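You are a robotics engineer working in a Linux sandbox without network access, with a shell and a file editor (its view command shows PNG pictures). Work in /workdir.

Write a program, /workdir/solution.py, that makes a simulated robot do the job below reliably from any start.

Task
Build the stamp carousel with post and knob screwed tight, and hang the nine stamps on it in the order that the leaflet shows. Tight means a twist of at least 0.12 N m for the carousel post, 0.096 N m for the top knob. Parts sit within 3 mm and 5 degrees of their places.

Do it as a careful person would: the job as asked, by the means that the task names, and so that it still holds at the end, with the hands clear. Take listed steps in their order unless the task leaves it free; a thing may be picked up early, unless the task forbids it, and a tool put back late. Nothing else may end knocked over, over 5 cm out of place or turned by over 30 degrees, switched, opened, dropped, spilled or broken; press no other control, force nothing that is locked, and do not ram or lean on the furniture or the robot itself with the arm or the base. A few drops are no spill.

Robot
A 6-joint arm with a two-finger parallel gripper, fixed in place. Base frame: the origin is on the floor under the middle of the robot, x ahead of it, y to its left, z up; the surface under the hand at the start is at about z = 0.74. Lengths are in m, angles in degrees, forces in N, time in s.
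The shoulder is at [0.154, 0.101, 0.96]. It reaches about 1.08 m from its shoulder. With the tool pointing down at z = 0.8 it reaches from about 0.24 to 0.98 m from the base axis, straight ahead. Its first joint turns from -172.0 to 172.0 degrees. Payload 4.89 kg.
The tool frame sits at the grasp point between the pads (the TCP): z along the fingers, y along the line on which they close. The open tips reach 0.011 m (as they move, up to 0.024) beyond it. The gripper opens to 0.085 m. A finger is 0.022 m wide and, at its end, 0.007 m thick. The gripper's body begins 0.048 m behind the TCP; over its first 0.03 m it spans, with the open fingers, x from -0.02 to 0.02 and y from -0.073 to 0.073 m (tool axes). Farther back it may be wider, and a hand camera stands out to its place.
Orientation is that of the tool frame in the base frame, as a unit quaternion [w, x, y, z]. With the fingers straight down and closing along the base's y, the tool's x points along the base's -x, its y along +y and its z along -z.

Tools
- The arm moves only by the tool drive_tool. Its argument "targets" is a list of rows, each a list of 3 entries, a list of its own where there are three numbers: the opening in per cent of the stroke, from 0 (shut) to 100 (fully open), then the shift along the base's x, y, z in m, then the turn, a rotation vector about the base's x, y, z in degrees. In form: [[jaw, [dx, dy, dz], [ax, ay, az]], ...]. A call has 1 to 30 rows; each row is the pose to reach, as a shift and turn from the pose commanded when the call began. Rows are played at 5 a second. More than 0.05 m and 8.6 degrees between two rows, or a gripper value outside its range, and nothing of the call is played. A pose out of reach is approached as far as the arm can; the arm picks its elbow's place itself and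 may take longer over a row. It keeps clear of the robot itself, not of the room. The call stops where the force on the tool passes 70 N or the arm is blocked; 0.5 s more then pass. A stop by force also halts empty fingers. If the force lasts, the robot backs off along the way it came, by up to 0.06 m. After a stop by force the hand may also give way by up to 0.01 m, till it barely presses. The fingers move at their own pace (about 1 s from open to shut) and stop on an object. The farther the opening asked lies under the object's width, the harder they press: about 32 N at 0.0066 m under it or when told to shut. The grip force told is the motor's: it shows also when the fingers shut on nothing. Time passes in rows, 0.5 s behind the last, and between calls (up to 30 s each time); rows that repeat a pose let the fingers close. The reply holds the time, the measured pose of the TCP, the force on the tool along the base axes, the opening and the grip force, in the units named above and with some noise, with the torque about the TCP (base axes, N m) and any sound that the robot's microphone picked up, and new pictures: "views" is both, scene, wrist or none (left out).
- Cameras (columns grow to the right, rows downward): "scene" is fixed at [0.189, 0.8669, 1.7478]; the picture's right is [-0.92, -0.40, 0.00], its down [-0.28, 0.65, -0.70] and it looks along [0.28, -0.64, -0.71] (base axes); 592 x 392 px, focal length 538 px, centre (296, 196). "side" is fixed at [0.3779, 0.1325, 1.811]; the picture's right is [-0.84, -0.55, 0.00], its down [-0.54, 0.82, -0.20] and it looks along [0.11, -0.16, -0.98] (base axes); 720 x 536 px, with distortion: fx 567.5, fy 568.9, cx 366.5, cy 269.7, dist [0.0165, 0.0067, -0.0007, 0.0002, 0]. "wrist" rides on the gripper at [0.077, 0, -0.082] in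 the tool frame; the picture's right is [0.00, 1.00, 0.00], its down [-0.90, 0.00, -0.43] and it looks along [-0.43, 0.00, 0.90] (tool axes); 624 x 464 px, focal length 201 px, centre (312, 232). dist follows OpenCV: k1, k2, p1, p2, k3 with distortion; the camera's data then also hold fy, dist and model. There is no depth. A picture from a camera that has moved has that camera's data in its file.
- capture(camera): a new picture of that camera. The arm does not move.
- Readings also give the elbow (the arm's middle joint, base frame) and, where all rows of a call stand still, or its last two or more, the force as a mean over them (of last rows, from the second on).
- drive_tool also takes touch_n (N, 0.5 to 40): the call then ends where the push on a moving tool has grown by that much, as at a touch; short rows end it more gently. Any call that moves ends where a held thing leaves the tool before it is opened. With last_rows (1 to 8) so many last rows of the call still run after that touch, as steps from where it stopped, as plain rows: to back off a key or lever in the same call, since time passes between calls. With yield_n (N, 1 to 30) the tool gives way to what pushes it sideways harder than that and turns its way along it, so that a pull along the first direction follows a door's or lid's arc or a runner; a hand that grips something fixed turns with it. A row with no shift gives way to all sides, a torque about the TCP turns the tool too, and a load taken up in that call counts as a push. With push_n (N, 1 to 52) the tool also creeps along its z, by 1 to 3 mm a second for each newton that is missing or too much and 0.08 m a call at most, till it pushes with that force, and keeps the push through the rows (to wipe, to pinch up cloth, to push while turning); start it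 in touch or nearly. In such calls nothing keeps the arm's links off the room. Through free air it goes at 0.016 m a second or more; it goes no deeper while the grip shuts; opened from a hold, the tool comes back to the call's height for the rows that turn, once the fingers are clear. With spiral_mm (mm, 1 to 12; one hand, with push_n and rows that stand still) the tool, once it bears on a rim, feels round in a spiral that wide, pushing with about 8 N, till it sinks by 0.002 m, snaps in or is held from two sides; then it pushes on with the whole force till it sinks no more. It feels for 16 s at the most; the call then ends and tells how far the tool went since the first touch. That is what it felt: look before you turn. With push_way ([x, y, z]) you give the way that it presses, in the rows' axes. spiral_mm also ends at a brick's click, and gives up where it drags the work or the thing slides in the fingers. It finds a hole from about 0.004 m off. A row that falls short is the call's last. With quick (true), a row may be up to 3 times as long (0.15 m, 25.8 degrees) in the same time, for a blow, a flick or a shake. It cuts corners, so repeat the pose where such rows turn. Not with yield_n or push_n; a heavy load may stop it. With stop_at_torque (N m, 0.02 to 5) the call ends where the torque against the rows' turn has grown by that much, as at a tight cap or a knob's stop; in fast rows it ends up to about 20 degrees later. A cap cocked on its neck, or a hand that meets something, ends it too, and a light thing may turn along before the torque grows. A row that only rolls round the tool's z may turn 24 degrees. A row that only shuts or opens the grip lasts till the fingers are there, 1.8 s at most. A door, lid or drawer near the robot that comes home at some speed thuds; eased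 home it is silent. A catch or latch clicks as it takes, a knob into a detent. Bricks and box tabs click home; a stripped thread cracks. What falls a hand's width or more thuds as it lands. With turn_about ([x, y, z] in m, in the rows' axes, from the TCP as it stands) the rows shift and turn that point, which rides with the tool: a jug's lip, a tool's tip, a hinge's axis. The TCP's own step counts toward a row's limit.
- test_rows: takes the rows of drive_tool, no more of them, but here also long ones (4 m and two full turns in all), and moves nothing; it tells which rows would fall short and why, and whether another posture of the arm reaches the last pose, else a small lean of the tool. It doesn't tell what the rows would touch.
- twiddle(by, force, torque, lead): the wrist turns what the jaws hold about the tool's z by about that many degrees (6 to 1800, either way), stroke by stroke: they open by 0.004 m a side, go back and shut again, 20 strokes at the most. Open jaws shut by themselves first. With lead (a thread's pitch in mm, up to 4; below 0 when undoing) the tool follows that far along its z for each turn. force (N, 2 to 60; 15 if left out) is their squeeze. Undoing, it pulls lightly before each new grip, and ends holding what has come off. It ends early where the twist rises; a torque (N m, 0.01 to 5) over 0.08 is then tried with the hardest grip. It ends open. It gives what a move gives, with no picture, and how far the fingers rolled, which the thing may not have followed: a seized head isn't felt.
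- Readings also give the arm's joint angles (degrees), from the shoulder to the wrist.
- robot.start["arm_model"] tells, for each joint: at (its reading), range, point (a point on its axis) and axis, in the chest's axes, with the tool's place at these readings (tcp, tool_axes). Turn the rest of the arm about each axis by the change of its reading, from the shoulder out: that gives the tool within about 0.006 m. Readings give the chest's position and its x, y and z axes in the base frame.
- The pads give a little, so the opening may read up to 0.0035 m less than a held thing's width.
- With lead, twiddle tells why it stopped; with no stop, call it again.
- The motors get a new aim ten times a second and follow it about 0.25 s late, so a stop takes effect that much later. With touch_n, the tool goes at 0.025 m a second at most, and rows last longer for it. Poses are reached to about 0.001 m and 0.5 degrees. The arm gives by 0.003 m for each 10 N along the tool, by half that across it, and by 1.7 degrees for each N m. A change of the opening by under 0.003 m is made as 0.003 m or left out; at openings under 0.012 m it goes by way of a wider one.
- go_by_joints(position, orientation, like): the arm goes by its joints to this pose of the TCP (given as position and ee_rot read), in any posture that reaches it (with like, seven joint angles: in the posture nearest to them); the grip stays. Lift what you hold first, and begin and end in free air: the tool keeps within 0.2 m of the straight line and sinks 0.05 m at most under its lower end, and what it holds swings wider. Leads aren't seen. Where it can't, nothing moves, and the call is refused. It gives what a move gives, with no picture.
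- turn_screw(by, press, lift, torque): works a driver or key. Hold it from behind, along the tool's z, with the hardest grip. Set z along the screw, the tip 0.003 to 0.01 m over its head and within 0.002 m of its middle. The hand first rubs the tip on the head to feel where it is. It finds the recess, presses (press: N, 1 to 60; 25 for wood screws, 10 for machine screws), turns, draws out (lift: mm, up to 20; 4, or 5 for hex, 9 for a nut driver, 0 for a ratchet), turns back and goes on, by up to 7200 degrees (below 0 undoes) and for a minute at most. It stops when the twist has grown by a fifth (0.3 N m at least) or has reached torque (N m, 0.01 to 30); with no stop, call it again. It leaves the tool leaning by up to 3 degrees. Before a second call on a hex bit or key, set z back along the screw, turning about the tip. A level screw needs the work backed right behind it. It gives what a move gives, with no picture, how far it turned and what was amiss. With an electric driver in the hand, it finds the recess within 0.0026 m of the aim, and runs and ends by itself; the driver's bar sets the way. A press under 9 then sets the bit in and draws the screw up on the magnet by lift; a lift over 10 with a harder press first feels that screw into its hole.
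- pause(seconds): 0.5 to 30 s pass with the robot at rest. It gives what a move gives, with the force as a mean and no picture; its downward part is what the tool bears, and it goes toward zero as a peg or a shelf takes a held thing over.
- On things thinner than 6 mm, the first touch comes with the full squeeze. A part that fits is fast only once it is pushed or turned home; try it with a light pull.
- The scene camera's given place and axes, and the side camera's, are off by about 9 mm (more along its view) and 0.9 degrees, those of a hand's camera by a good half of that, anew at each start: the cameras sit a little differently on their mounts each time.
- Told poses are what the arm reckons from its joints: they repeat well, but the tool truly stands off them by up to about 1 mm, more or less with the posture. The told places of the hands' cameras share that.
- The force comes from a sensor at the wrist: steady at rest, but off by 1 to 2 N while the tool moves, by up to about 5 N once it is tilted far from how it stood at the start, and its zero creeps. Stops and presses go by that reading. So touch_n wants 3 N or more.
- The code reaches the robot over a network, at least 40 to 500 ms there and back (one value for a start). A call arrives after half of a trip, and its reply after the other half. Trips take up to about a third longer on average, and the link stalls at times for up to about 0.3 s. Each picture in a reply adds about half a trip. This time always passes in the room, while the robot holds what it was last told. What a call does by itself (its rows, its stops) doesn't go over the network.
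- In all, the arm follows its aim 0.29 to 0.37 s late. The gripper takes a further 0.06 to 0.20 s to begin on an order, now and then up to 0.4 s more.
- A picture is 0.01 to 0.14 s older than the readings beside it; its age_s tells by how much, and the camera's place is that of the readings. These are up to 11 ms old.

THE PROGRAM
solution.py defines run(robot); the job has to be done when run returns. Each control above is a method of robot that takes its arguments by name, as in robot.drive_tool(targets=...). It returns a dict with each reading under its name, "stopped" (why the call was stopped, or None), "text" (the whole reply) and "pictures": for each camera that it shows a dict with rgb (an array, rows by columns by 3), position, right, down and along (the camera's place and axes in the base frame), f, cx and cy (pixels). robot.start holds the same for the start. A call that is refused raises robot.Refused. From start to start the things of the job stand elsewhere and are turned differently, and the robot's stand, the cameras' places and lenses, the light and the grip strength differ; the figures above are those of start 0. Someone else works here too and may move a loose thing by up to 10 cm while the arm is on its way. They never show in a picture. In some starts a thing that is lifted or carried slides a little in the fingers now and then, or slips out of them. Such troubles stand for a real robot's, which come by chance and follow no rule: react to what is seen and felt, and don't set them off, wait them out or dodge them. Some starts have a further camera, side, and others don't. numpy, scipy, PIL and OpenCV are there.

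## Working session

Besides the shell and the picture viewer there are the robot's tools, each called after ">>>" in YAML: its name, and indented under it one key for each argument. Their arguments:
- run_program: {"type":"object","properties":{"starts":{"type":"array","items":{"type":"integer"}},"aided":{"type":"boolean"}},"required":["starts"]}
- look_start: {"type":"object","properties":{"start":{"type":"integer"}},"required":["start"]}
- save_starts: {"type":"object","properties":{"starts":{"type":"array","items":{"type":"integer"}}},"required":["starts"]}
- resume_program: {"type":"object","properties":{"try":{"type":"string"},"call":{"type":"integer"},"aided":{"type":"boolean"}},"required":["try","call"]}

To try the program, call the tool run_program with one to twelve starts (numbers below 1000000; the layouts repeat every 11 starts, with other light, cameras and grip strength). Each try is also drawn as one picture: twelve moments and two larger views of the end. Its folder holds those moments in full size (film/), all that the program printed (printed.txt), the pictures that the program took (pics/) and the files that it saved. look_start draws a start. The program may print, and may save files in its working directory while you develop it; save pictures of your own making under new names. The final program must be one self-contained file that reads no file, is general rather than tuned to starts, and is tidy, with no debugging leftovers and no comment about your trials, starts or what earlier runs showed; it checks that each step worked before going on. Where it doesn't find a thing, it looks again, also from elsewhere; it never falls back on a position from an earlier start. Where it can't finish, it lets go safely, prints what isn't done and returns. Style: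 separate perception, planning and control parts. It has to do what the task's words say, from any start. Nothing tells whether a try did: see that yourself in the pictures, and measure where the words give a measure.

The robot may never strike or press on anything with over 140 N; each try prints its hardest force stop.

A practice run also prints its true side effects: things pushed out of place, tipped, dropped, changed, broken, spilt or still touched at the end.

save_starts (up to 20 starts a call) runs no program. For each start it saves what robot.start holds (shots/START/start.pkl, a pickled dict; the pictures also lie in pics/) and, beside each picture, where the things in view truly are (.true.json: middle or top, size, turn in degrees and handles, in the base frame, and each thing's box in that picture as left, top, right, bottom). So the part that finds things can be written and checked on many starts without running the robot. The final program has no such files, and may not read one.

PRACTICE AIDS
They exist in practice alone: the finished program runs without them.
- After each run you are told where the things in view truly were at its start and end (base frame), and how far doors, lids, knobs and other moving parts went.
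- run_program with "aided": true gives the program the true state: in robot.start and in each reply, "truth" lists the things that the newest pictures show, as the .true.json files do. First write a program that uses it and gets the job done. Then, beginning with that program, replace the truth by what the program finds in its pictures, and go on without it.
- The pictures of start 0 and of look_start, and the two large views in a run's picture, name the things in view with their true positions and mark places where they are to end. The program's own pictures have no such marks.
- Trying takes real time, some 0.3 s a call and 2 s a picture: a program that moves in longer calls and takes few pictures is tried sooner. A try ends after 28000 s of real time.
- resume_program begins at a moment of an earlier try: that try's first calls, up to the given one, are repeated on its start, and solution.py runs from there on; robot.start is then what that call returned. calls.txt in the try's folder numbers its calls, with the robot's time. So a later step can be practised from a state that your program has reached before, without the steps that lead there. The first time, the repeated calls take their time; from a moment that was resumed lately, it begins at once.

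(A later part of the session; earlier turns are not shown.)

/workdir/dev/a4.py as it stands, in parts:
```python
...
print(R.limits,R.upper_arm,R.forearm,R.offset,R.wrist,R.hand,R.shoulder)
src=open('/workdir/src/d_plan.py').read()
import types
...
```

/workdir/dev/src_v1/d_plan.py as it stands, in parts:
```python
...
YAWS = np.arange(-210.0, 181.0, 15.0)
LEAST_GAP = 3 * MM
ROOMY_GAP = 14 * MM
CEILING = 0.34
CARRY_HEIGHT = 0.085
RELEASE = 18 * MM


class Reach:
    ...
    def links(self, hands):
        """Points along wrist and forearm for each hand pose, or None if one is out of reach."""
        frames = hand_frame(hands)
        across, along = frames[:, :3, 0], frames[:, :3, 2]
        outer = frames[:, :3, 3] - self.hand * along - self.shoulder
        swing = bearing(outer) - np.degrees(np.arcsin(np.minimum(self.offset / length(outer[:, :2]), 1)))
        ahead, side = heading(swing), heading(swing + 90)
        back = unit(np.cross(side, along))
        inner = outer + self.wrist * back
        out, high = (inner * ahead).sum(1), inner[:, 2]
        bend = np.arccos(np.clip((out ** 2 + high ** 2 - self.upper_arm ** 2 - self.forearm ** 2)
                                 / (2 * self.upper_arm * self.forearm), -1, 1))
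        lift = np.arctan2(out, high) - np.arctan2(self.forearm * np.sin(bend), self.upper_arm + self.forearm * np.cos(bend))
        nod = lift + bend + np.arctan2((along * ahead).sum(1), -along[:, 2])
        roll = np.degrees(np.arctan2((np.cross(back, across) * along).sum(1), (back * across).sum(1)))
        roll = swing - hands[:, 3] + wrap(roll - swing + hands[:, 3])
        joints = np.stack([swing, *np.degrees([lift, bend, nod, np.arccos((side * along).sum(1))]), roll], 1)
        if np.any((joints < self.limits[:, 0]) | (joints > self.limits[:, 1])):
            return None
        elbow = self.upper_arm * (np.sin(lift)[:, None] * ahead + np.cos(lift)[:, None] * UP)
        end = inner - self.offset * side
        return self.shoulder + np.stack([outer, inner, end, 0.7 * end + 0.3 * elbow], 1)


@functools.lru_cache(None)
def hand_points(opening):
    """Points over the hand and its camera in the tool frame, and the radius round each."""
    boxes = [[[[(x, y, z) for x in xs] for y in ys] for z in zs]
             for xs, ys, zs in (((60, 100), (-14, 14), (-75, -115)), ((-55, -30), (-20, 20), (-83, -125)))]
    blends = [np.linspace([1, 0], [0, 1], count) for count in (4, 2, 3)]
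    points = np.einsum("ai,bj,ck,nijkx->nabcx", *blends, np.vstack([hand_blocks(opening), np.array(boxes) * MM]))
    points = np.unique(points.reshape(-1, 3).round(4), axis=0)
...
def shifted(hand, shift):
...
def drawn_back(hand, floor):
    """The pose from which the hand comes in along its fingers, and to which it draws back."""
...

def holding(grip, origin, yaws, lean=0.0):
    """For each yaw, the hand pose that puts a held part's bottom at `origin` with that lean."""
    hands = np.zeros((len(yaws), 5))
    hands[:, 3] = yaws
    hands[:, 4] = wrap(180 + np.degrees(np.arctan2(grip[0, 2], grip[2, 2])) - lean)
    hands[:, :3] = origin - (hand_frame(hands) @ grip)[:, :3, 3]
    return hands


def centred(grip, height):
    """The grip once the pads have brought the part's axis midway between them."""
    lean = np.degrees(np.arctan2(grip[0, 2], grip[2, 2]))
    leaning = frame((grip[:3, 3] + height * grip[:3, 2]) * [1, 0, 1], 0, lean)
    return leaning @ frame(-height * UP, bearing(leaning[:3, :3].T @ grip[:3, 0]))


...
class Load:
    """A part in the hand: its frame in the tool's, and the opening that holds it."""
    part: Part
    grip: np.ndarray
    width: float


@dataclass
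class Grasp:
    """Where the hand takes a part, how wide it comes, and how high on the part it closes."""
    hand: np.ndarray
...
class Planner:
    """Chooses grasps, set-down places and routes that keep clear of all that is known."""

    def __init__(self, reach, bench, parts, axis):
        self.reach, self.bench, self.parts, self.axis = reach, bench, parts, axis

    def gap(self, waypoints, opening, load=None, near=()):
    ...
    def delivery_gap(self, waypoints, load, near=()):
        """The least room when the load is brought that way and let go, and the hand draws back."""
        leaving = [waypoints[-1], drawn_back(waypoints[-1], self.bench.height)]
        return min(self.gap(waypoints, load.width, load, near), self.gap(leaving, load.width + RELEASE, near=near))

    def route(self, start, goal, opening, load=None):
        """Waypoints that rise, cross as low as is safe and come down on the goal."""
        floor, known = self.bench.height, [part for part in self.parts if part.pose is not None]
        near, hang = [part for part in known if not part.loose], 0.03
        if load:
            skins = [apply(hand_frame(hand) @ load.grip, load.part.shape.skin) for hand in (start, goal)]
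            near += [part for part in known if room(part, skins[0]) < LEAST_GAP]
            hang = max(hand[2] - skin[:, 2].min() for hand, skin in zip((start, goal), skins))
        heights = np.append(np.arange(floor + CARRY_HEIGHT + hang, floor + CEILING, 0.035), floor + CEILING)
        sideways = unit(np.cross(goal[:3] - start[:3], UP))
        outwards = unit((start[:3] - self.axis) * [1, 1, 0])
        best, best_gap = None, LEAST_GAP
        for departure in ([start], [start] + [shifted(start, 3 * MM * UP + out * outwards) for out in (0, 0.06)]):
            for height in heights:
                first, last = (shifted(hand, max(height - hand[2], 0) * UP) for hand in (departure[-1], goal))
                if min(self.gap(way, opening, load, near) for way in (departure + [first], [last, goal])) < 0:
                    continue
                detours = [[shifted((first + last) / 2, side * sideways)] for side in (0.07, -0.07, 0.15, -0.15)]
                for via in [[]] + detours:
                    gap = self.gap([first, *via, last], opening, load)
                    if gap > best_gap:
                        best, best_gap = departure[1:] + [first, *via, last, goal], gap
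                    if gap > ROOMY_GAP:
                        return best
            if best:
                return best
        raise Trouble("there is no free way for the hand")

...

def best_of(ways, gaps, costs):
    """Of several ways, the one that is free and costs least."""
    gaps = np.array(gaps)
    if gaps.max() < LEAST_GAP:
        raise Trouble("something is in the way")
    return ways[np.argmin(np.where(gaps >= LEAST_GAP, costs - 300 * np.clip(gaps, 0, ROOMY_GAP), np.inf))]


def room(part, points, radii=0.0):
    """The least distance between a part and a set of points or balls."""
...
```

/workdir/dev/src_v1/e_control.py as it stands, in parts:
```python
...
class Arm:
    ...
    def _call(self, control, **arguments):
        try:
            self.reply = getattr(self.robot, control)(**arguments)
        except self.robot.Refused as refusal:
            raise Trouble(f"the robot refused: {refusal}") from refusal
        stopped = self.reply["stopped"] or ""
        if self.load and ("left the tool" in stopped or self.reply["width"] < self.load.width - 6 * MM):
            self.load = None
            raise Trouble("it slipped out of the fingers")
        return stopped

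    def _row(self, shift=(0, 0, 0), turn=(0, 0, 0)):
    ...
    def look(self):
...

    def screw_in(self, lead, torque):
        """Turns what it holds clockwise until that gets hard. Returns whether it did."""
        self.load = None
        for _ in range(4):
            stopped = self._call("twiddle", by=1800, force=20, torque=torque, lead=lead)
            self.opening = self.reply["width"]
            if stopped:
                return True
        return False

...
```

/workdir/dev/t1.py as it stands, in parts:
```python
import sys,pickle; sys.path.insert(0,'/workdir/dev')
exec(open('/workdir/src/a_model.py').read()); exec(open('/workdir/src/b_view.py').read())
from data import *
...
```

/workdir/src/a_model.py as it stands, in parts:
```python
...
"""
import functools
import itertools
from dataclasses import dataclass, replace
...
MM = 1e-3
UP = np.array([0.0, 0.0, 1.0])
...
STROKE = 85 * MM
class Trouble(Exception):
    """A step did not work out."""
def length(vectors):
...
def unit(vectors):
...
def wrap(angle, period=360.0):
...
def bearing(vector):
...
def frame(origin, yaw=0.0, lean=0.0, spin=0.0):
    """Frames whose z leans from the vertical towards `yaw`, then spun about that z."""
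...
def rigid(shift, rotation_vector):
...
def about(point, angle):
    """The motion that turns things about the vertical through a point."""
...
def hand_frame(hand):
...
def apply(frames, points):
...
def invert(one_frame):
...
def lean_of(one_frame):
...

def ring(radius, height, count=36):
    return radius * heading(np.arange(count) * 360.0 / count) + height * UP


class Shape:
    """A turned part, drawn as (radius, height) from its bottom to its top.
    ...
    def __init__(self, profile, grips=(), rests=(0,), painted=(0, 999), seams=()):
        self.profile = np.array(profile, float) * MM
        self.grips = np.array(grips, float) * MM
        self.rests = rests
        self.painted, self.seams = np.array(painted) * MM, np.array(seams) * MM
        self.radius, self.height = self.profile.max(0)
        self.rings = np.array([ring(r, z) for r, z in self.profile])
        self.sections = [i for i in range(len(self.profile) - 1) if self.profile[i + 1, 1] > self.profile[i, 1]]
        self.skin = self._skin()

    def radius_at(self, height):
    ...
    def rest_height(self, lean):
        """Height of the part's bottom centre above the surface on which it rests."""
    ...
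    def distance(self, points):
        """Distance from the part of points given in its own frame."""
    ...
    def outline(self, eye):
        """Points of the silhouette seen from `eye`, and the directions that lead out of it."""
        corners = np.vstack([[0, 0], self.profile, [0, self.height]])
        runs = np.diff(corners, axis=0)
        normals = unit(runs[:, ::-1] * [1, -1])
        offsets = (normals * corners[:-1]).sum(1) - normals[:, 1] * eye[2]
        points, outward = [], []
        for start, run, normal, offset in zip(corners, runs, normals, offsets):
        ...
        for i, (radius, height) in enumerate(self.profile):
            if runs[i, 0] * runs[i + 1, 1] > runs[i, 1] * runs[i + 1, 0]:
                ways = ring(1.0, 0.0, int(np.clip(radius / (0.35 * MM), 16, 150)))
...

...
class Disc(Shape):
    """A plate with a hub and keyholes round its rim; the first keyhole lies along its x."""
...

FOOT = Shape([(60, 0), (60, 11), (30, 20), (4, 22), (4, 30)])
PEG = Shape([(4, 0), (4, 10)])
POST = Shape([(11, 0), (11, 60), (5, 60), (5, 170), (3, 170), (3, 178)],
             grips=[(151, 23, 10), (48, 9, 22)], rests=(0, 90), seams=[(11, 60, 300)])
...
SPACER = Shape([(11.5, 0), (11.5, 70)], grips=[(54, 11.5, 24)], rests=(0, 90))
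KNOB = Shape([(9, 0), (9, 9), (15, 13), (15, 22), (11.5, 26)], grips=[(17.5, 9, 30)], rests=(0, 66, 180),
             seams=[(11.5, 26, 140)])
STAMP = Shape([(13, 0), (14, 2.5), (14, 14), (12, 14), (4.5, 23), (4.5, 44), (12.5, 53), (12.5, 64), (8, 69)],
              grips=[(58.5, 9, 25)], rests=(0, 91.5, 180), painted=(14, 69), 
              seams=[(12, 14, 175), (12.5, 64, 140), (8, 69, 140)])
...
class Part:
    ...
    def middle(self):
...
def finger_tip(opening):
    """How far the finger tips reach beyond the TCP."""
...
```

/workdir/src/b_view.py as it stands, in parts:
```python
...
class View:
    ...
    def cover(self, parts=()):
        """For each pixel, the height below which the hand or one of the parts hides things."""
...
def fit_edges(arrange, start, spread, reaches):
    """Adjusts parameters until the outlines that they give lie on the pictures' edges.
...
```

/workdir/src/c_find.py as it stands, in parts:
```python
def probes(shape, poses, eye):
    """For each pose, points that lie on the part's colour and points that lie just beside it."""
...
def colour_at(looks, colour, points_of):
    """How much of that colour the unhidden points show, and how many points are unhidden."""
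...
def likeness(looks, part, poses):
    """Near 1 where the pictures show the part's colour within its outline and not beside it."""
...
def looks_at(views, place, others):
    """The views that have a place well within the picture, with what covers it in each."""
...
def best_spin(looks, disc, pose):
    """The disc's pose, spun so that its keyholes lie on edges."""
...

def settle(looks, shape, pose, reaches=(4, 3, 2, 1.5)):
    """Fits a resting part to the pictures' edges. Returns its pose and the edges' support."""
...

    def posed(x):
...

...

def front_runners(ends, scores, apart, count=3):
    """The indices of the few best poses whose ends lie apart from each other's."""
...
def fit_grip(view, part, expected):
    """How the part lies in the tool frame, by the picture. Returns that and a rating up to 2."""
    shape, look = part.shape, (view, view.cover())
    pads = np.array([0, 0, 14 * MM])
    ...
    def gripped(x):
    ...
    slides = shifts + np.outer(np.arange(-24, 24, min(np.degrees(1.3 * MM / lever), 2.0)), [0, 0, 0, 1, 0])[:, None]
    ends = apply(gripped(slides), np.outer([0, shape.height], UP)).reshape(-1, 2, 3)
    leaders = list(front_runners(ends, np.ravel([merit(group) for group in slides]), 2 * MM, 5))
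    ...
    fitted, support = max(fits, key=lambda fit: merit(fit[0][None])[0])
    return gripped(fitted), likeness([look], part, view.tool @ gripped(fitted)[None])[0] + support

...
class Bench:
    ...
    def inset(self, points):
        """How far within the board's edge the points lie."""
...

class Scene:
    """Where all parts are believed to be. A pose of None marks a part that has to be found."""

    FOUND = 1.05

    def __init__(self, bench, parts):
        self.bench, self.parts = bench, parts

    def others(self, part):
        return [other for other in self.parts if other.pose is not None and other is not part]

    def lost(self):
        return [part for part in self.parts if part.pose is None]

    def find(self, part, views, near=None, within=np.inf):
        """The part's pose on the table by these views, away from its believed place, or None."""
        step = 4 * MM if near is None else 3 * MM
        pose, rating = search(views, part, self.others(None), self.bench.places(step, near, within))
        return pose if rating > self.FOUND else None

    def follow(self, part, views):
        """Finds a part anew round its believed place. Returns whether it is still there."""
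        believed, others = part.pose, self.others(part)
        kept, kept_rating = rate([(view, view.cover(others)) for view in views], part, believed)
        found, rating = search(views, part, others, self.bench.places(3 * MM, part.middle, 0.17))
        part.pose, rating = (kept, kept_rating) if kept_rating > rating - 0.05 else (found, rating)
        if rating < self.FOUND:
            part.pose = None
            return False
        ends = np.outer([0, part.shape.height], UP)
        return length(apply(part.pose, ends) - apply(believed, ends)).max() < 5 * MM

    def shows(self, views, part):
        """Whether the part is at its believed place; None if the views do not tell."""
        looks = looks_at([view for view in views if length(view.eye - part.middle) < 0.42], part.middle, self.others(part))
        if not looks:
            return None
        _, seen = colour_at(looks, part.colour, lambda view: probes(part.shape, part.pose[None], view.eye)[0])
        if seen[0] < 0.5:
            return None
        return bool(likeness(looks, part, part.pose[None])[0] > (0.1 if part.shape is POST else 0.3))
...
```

```bash
cd /workdir && python3 - <<'EOF'
def sub(p,a,b):
    s=open(p).read(); assert s.count(a)==1,(p,a,s.count(a)); open(p,'w').write(s.replace(a,b))
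def between(p,a,b,new):
    s=open(p).read(); i=s.index(a); j=s.index(b,i) if b else len(s); open(p,'w').write(s[:i]+new+s[j:])
p='src/a_model.py'
sub(p,"FOOT = Shape([(60, 0), (60, 11), (30, 20), (4, 22), (4, 30)])","FOOT = Shape([(60, 0), (60, 11), (50, 14), (40, 17), (30, 20), (4, 22), (4, 30)])")
sub(p,"if runs[i, 0] * runs[i + 1, 1] > runs[i, 1] * runs[i + 1, 0]:","if runs[i, 0] * runs[i + 1, 1] > runs[i, 1] * runs[i + 1, 0] + 1e-12:")
sub(p,'''def ring(radius''','''def is_lying(pose):
    return 30 < lean_of(pose) < 150


def ring(radius''')
sub(p,'''        self.rings = np''','''        self.ends = np.outer([0, self.height], UP)
        self.rings = np''')
p='src/c_find.py'
between(p,'def settle(','def front_runners(','''def settle(looks, shape, pose, free):
    """Fits a part to the pictures' edges, freely or at its height and lean. Returns its pose and the edges' support."""
    pivot = pose[:3, 3] + pose[:3, 2] * shape.height / 2
    axes = frame(pivot, bearing(pose[:3, 2]))

    def posed(x):
        return axes @ rigid(x[:3], x[3:]) @ invert(axes) @ pose

    lift, roll, tip = (8 * MM, 8, 8) if free else (1.5 * MM, 0, 2) if is_lying(pose) else (0, 0, 0)
    fitted, support = fit_edges(lambda x: [(*look, shape, posed(x)) for look in looks],
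                                np.zeros(6), [10 * MM, 10 * MM, lift, roll, tip, 15], (4, 3, 2, 1.5))
    return posed(fitted), support


def rate(looks, part, pose, free=False):
    """Fits a part from that pose on. Returns the fitted pose and a rating up to 2."""
    near = sorted(looks, key=lambda look: length(look[0].eye - pose[:3, 3]))[:5]
    if free:
        pose, _ = settle(near, part.shape, pose, free)
    if isinstance(part.shape, Disc):
        pose = best_spin(near, part.shape, pose)
    pose, support = settle(near, part.shape, pose, free)
    return pose, likeness(looks, part, pose[None])[0] + support - 0.001 * lean_of(pose) - 0.1 * free


def best_rated(fits):
    return max(fits, key=lambda fit: fit[1], default=(None, 0.0))


def key_height(shape):
    """The height on a shape's axis where its colour shows best."""
    return shape.grips[-1, 0] if shape in (STAMP, POST) else shape.height / 2


def likely_keys(looks, part, others, keys, count):
    """Of the points, those that by their colour are likeliest to be the part's key point."""
    shape = part.shape
    core = ring(0.7 * shape.radius if shape.radius > 30 * MM else 3 * MM, 0, 5)
    keys = keys[colour_at(looks, part.colour, lambda view: keys[:, None] + core[:2])[0] > 0.15]
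    core, halo = keys[:, None] + core, keys[:, None] + ring(shape.radius + 9 * MM, 0, 7)
    inner, seen = colour_at(looks, part.colour, lambda view: core)
    promise = (inner - 0.7 * colour_at(looks, part.colour, lambda view: halo)[0]) * np.minimum(seen / 0.2, 1)
    for other in others:
        promise[other.shape.distance(apply(invert(other.pose), keys)) < 3 * MM] = 0
    order = np.argsort(-promise)[:count]
    return keys[order[promise[order] > 0.1]]


def poses_through(keys, shape, lean):
    """The poses at that lean, in all directions, that have their key point at one of the keys."""
    step = 360 if lean % 180 == 0 else 30 if lean <= 30 else 4 if shape is POST else 10
    return (frame(keys[:, None], np.arange(0, 360, step), lean) @ frame(-key_height(shape) * UP)).reshape(-1, 4, 4)


def best_fit(looks, part, poses, free=False):
    """Fits the part from the likeliest of the poses on. Returns the best pose and its rating."""
    if not len(poses):
        return None, 0.0
    count = 14 if part.shape is KNOB and (free or is_lying(poses[0])) else 3 + 2 * free
    leaders = front_runners(apply(poses, part.shape.ends), likeness(looks, part, poses), 6 * MM, count)
    return best_rated(rate(looks, part, poses[index], free) for index in leaders)


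def search(looks, part, others, places):
    """Looks for a part at rest on any of the places. Returns its pose and a rating up to 2."""
    shape, fits = part.shape, []
    for lean in shape.rests:
        lift = shape.rest_height(lean) + key_height(shape) * np.cos(np.radians(lean))
        keys = likely_keys(looks, part, others, places + lift * UP, 300 if lean % 180 else 3000)
        fits.append(best_fit(looks, part, poses_through(keys, shape, lean)) if len(keys) else (None, 0.0))
    return best_rated(fits)


def search_perched(looks, part, others, places):
    """Looks for a part that lies or leans on other things anywhere over the places."""
    shape = part.shape
    heights = np.arange(8, 41 if isinstance(shape, Disc) else 81, 5) * MM
    keys = likely_keys(looks, part, others, (places[:, None] + np.outer(heights, UP)).reshape(-1, 3), 150)
    if not len(keys):
        return None, 0.0
    leans = (0, 10, 20, 30) if isinstance(shape, Disc) else (0, 15, 60, 75, 90, 105, 120, 180)
    poses = []
    for lean in (0, 75, 83, 90, 97) if shape is POST else leans:
        leaning = poses_through(keys, shape, lean)
        poses.append(leaning[leaning[:, 2, 3] - shape.rest_height(lean) > places[:, 2].min() - 4 * MM])
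    return best_fit(looks, part, np.concatenate(poses), free=True)


''')
sub(p,'def front_runners(ends, scores, apart, count=3):','def front_runners(ends, scores, apart, count):')
sub(p,'Returns that and a rating up to 2."""\n    shape, look','Returns that and the edges\' support."""\n    shape, look')
sub(p,"apply(gripped(slides), np.outer([0, shape.height], UP))","apply(gripped(slides), shape.ends)")
sub(p,"    return gripped(fitted), likeness([look], part, view.tool @ gripped(fitted)[None])[0] + support","    return gripped(fitted), support")
between(p,'class Scene:',None,'''class Scene:
    """Where all parts are believed to be. A pose of None marks a part that has to be found."""

    FOUND, SURE = 1.05, 1.55

    def __init__(self, bench, parts):
        self.bench, self.parts = bench, parts
        self.upset = False

    def others(self, part):
        return [other for other in self.parts if other.pose is not None and other is not part]

    def lost(self):
        return [part for part in self.parts if part.pose is None]

    def carousel(self):
        return [part for part in self.parts if not part.loose and part.shape is not PEG]

    def _search(self, part, views, others, near, within):
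        """The best pose and its rating. After a mishap, parts may also lie on one another."""
        looks = [(view, view.cover(others)) for view in views]
        best = search(looks, part, others, self.bench.places(4 * MM if near is None else 3 * MM, near, within))
        if self.upset and len(views) > 1 and part.loose:
            if best[0] is not None:
                best = best_rated([best, rate(looks, part, best[0], free=True)])
            if best[1] < self.SURE:
                places = [self.bench.places(5 * MM, near, within)]
                for disc in (other for other in self.carousel() if isinstance(other.shape, Disc)):
                    plate = self.bench.places(5 * MM, disc.middle, disc.shape.radius + 0.01)
                    places.append(plate * [1, 1, 0] + (disc.pose[2, 3] + Disc.PLATE) * UP)
                best = best_rated([best, search_perched(looks, part, others, np.vstack(places))])
        return best

    def find(self, part, views, near=None, within=np.inf):
        """The part's pose by these views, away from its believed place, or None."""
        pose, rating = self._search(part, views, self.others(None), near, within)
        return pose if rating > self.FOUND else None

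    def follow(self, part, views):
        """Finds a part anew round its believed place. Returns whether it is still there."""
        believed, others = part.pose, self.others(part)
        kept, kept_rating = rate([(view, view.cover(others)) for view in views], part, believed)
        found = self._search(part, views, others, part.middle, 0.17)
        part.pose, rating = best_rated([(kept, kept_rating + 0.05), found])
        if rating < self.FOUND:
            part.pose = None
            return False
        ends = apply(part.pose, part.shape.ends), apply(believed, part.shape.ends)
        ways = (1, -1) if part.shape is SPACER else (1,)
        return min(length(ends[0][::way] - ends[1]).max() for way in ways) < 5 * MM

    def shows(self, views, part):
        """Whether the part is at its believed place; None if the views do not tell."""
        near = [view for view in views if length(view.eye - part.middle) < 0.42]
        looks = looks_at(near, part.middle, self.others(part))
        if not looks:
            return None
        _, seen = colour_at(looks, part.colour, lambda view: probes(part.shape, part.pose[None], view.eye)[0])
        if seen[0] < 0.5:
            return None
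        if likeness(looks, part, part.pose[None])[0] > (0.1 if part.shape is POST else 0.3):
            return True
        pose, support = settle(looks, part.shape, part.pose, False)
        return bool(support > 0.65 and length(pose[:3, 3] - part.pose[:3, 3]) < 3 * MM)

    def review(self, views, near=None, skip=None):
        """Follows up loose parts that have been moved, or that have turned up near a place."""
        loose = [part for part in self.parts if part.loose and part is not skip]
        there = {part: part.pose is not None and self.shows(views, part) for part in loose}
        for part in loose:
            if there[part] is False:
                part.pose = None
        for part in loose:
            if part.pose is None:
                part.pose = self.find(part, views)
            elif there[part] is None and near is not None and length(part.middle - near) < 0.22:
                pose = self.find(part, views, near, 0.09)
                part.pose = part.pose if pose is None else pose

    def measure(self, views, part, starts=((0, 0, 0),)):
        """How far a mounted part is seen from its believed place, and a rating up to 2.

        The fit begins from each of `starts`, and the first is preferred.
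        """
        looks = looks_at(views, part.middle, self.others(part))
        play, fits = 1.5 * MM if part.shape is STAMP else 0.3 * MM, []
        for start in starts if looks else ():
            shift, support = fit_edges(lambda x: [(*look, part.shape, frame(x) @ part.pose) for look in looks],
                                       start, [play, play, 2 * MM], (3, 2, 1.5, 1.5))
            colour = likeness(looks, part, (frame(shift) @ part.pose)[None])[0]
            fits.append((shift, support + colour - 0.1 * bool(fits)))
        return best_rated(fits) if fits else (np.zeros(3), 0.0)

    def follow_carousel(self, views, least=0.0):
        """Follows the foot, and all that is on it, where it has slid by over `least`. Returns the shift."""
        carousel = self.carousel()
        foot, strangers = carousel[0], [part for part in self.others(None) if part not in carousel]
        wide = [part for part in carousel if part.shape.radius > 30 * MM]

        def fit(start):
            moved = {part: replace(part, pose=frame(start) @ part.pose) for part in carousel}
            looks = [(view, view.cover(strangers + [moved[other] for other in carousel if other is not part]), part)
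                     for view in views for part in wide]
            return fit_edges(lambda x: [(view, cover, part.shape, frame(x) @ part.pose) for view, cover, part in looks],
                             start, [3 * MM, 3 * MM, 0], (6, 4, 3, 2, 1.5))

        shift, support = fit(np.zeros(3))
        if support < 0.5:
            anchor = wide[1] if len(wide) > 1 else foot
            places = self.bench.places(4 * MM, foot.middle, 0.15) * [1, 1, 0] + anchor.pose[2, 3] * UP
            pose, _ = search([(view, view.cover(strangers)) for view in views], anchor, strangers, places)
            if pose is not None:
                shift, support = fit((pose - anchor.pose)[:3, 3] * [1, 1, 0])
        if support < 0.5 or length(shift) <= least:
            return np.zeros(3)
        for part in carousel:
            part.pose = frame(shift) @ part.pose
        return shift

    def follow_turn(self, views, disc, stamps):
        """Follows a mounted disc's turning, by its keyholes and the stamps that hang in them."""
        centre, group = disc.pose[:3, 3].copy(), [disc, *stamps]
        looks = [looks_at(views, part.middle, self.others(part)) for part in group]
        if not looks[0]:
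            return
        spins = np.arange(-90, 90.1, 1.0)
        scores = sum((likeness(seen, stamp, about(centre, spins) @ stamp.pose)
                      for stamp, seen in zip(stamps, looks[1:]) if seen), -0.001 * np.abs(spins))
        starts = [0.0]
        if scores.max() > 0.5:
            starts.insert(0, spins[np.argmax(scores)])
        else:
            spun = best_spin(looks[0], disc.shape, disc.pose)
            starts.append(wrap(bearing(spun[:3, 0]) - bearing(disc.pose[:3, 0]), disc.shape.slot_pitch))

        def arrange(x):
            motion = frame(x[1:]) @ about(centre, x[0])
            return [(*look, part.shape, motion @ part.pose) for part, seen in zip(group, looks) for look in seen]

        spread = [3, 0.3 * MM, 0.3 * MM, MM]
        (spin, *_), support = best_rated(fit_edges(arrange, [start, 0, 0, 0], spread, (4, 3, 2, 1.5)) for start in starts)
        if support > 0.3:
            for part in group:
                part.pose = about(centre, spin) @ part.pose
''')

p='src/d_plan.py'
sub(p,'''        return self.shoulder + np.stack([outer, inner, end, 0.7 * end + 0.3 * elbow], 1)
''','''        return self.shoulder + np.stack([outer, inner, end, 0.7 * end + 0.3 * elbow], 1)

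    def within(self, hand):
        """The hand pose, drawn towards the shoulder as far as it takes to reach it."""
        inwards = unit((self.shoulder - hand[:3]) * [1, 1, 0])
        for drawn in np.arange(0, 0.3, 0.02):
            if self.links(shifted(hand, drawn * inwards)[None]) is not None:
                return shifted(hand, drawn * inwards)
        return hand
''')
between(p,'def holding(','def centred(','''def pitch_for(grip, lean):
    """The hand's pitch nearest to straight down that gives a held part that lean."""
    upright = 180 + np.degrees(np.arctan2(grip[0, 2], grip[2, 2]))
    return min(wrap(upright - lean), wrap(upright + lean), key=abs)


def holding(grip, origin, yaws):
    """For each yaw, the hand pose that holds a part upright with its bottom at `origin`."""
    hands = np.array([[0, 0, 0, yaw, pitch_for(grip, 0)] for yaw in yaws], float)
    hands[:, :3] = origin - (hand_frame(hands) @ grip)[:, :3, 3]
    return hands


def resting(load, spot, yaw, pitch):
    """The hand pose that rests the load with its middle over a spot."""
    hand = np.array([0, 0, 0, yaw, pitch], float)
    held = replace(load.part, pose=hand_frame(hand) @ load.grip)
    lowest = held.pose[2, 3] - held.shape.rest_height(lean_of(held.pose))
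    return shifted(hand, spot - (*held.middle[:2], lowest))


''')
sub(p,'''    """A part in the hand: its frame in the tool's, and the opening that holds it."""
    part: Part
    grip: np.ndarray
    width: float
''','''    """A part in the hand: its frame in the tool's, and the opening that holds it.

    A rough hold serves only to move the part, which may turn as the fingers close.
    """
    part: Part
    grip: np.ndarray
    width: float
    rough: bool = False
''')
between(p,'    def route(','def best_of(','''    def touching(self, part, pose):
        """The other parts that a part would touch at that pose."""
        skin = apply(pose, part.shape.skin)
        others = [other for other in self.parts if other.pose is not None and other is not part]
        return [other for other in others if room(other, skin) < 1.5 * LEAST_GAP]

    def route(self, start, goal, opening, load=None, lowest=0.0):
        """Waypoints that rise, cross as low as is safe and come down on the goal."""
        floor, hang = self.bench.height, 0.03
        near = [part for part in self.parts if not part.loose]
        if load:
            near += self.touching(load.part, hand_frame(start) @ load.grip)
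            hang = max(hand[2] - apply(hand_frame(hand) @ load.grip, load.part.shape.skin)[:, 2].min()
                       for hand in (start, goal))
        heights = floor + np.append(np.arange(max(CARRY_HEIGHT + hang, lowest), CEILING, 0.035), CEILING)
        sideways = unit(np.cross(goal[:3] - start[:3], UP))
        outwards = unit((start[:3] - self.axis) * [1, 1, 0])
        departures = [[start], [start, drawn_back(start, floor)]]
        departures += [[start] + [shifted(start, 3 * MM * UP + share * out * outwards) for share in (0, 1)]
                       for out in (0.06, 0.12)]
        best, best_gap = None, LEAST_GAP
        for departure in departures:
            for height in heights:
                first, last = (self.reach.within(shifted(hand, max(height - hand[2], 0) * UP))
                               for hand in (departure[-1], goal))
                if min(self.gap(way, opening, load, near) for way in (departure + [first], [last, goal])) < 0:
                    continue
                detours = [[shifted((first + last) / 2, side * sideways)] for side in (0.07, -0.07, 0.15, -0.15)]
                for via in [[]] + detours:
                    gap = self.gap([first, *via, last], opening, load)
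                    if gap > best_gap:
                        best, best_gap = departure[1:] + [first, *via, last, goal], gap
                    if gap > ROOMY_GAP:
                        return best
            if best:
                return best
        raise Trouble("there is no free way for the hand")

    def grasps(self, part, pitches, handy_yaws, rough=False):
        """The free ways to take a part, the better ones first. On a standing part, pitches count from its axis."""
        shape, lean, toward = part.shape, lean_of(part.pose), bearing(part.pose[:3, 2])
        near, lying = [part, *self.touching(part, part.pose)], is_lying(part.pose)
        floor = part.pose[2, 3] + (Disc.PLATE if isinstance(shape, Disc) else -shape.rest_height(lean))
        yaws = toward + np.arange(-360, 361, 180) if 8 < lean < 172 else YAWS
        holds = rough_holds(shape, lying) if rough else [(*shape.grips[-1 if lying else 0], 0)]
        options = []
        for (height, bite, width, skew), pitch, yaw in itertools.product(holds, pitches, yaws):
            point = part.pose[:3, 3] + height * part.pose[:3, 2]
            slant = np.radians(abs(pitch))
            bite = min(bite, (point[2] - floor - 1.5 * MM - 11 * MM * np.sin(slant)) / np.cos(slant))
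            hand = np.array([*point, yaw + skew, pitch - (lean < 30) * lean * np.cos(np.radians(yaw - toward))])
            hand = shifted(hand, (bite - finger_tip(width)) * hand_frame(hand)[:3, 2])
            load = Load(part, invert(hand_frame(hand)) @ part.pose, width, rough)
            for spare in (22 * MM, 12 * MM):
                opening = min(width + spare, STROKE)
                gap = self.gap([drawn_back(hand, self.bench.height), hand], opening, near=near)
                if gap > LEAST_GAP:
                    awkward = np.abs(hand[3] - np.array(handy_yaws)).sum() / 120 + abs(pitch) / 15 + min(abs(skew), 20) / 10
                    cost = awkward + 30 * abs(height - 0.4 * shape.height) - 400 * min(gap, ROOMY_GAP) - 100 * spare
                    options.append((cost, Grasp(hand, opening, height, load)))
                if gap > ROOMY_GAP / 2 or gap == -np.inf:
                    break
        return [grasp for _, grasp in sorted(options, key=lambda option: option[0])]

    def raising_grasps(self, part, handy_yaw):
        """The free ways to take a lying part so that a tilt of the hand stands it up."""
        half = lean_of(part.pose) / 2
        grasps = self.grasps(part, (-half, half, 8 - half, half - 8), [handy_yaw])
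        grasps = [grasp for grasp in grasps if abs(pitch_for(grasp.load.grip, 0)) < 60]
        return sorted(grasps, key=lambda grasp: grasp.hand[4] > 0)

    def set_down(self, load, hand, lean):
        """A spot in the open and a hand pose that set the load down fit to be taken again, or None.

        With a lean of None the load is set down as it is held.
        """
        shape, pitch = load.part.shape, hand[4] if lean is None else pitch_for(load.grip, lean)
        if abs(pitch) > 75:
            return None
        held = hand_frame([0, 0, 0, 0, pitch]) @ load.grip
        extent = shape.radius + length(held[:2, 2]) * shape.height / 2
        spots = self.bench.places(15 * MM)
        spots = spots[(self.bench.inset(spots) > extent + 5 * MM) & (length(spots - self.axis) > 0.15 + extent / 2)]
        others = [part for part in self.parts if part.pose is not None and part is not load.part]
        space = np.min([part.shape.distance(apply(invert(part.pose), spots + 0.01 * UP)) for part in others], 0) - extent
        far = np.maximum(spots[:, 0] - self.axis[0] - 0.05, 0) + np.maximum(length(spots[:, :2]) - 0.78, 0)
        costs = length(spots - hand[:3]) - 8 * np.minimum(space, 0.05) + 3 * far
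        yaws = sorted(YAWS[::2], key=lambda yaw: abs(yaw - hand[3]))
        best, best_cost = None, np.inf
        for index, yaw in itertools.product([i for i in np.argsort(costs) if space[i] > 8 * MM][:120:3], yaws):
            cost = costs[index] + abs(yaw - hand[3]) / 2000
            if cost - 20 * ROOMY_GAP >= best_cost:
                continue
            placed = resting(load, spots[index], yaw, pitch)
            gap = self.delivery_gap([shifted(placed, 0.06 * UP), placed], load)
            cost -= 20 * min(gap, ROOMY_GAP)
            if gap > 2 * LEAST_GAP and cost < best_cost:
                laid = replace(load.part, pose=hand_frame(placed) @ load.grip)
                if not is_lying(laid.pose) or self.without(load.part).raising_grasps(laid, yaw):
                    best, best_cost = (spots[index], placed), cost
        return best

    def without(self, part):
        return Planner(self.reach, self.bench, [other for other in self.parts if other is not part])

    def restaging(self, part, hand):
        """A grasp and a lean to set the part down at: upright if it can be, else a step towards it."""
        def grasps(*pitches, rough=False):
            return self.grasps(part, pitches, [hand[3]], rough)

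        def options():
            if lean_of(part.pose) > 150:
                yield grasps(-45, 45), 90
            elif is_lying(part.pose):
                yield self.raising_grasps(part, hand[3]), 0
                yield grasps(0, -15, 15), None
            else:
                for pitches in ((0,), (-20, 20), (-35, 35), (-55, -70)):
                    yield grasps(*pitches), 0
            if not isinstance(part.shape, Disc):
                for pitches in ((0, -20, 20), (-35, 35, -48), (-60, -72)):
                    yield grasps(*pitches, rough=True), None

        for free, lean in options():
            for grasp in free[:3]:
                plan = self.set_down(grasp.load, grasp.hand, lean)
                with contextlib.suppress(Trouble):
                    if plan and self.route(grasp.hand, shifted(plan[1], HOVER * UP), grasp.load.width, grasp.load):
                        return grasp, lean
        raise Trouble("there is no room to take it")


def rough_holds(shape, lying):
    """(height, bite, width, turn of the hand off the part's axis) of all holds that can move a part."""
    heights, skews = np.array([0.12, 0.5, 0.88]) * shape.height, (0, -20, 20) if lying else (0,)
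    holds = [(height, 7 * MM, 2 * shape.radius_at(height), skew) for height in heights for skew in skews]
    if lying and shape in (STAMP, SPACER):
        holds += [(shape.height / 2, 7 * MM, shape.height + 2 * MM, skew) for skew in (75, 90, 105)]
    return holds


''')
sub(p,'''    def __init__(self, reach, bench, parts, axis):
        self.reach, self.bench, self.parts, self.axis = reach, bench, parts, axis
''','''    def __init__(self, reach, bench, parts):
        self.reach, self.bench, self.parts = reach, bench, parts

    @property
    def axis(self):
        return next(part for part in self.parts if part.shape is FOOT).pose[:3, 3]
''')
sub(p,"RELEASE = 18 * MM\n","HOVER = 0.025\nRELEASE = 18 * MM\n")
sub(p,"self.gap(leaving, load.width + RELEASE, near=near))","self.gap(leaving, min(load.width + RELEASE, STROKE), near=near))")
sub('src/a_model.py','import functools\n','import contextlib\nimport functools\n')

p='src/e_control.py'
sub(p,'''        stopped = self.reply["stopped"] or ""
''','''        stopped = self.reply["stopped"] or ("out of reach" if "out of reach" in self.reply["text"] else "")
''')
between(p,'    def screw_in(',None,'''    def twiddle(self, angle, lead, torque):
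        """Turns what is between the fingers clockwise, stroke by stroke. Returns whether that got hard."""
        self.load = None
        stopped = self._call("twiddle", by=angle, force=20, torque=torque, lead=lead)
        self.opening = self.reply["width"]
        if stopped and "twist" not in stopped and "too hard" not in stopped:
            raise Trouble(f"turning it failed: {stopped}")
        return bool(stopped)

    def wrench(self, axis, angle, torque):
        """Turns clockwise about the vertical through a point. Returns whether the torque was reached."""
        rows = [self._row(turn=(0, 0, -turned)) for turned in np.linspace(0, angle, 31)[1:]]
        pivot = (axis - self.hand[:3]) * [1, 1, 0]
        return "torque" in self._call("drive_tool", targets=rows, turn_about=pivot.tolist(), stop_at_torque=torque)
''')
EOF
grep -n "" src/f_job.py | sed -n '28,50p' | head -3
```

```text
28:
29:
30:class Job:
```

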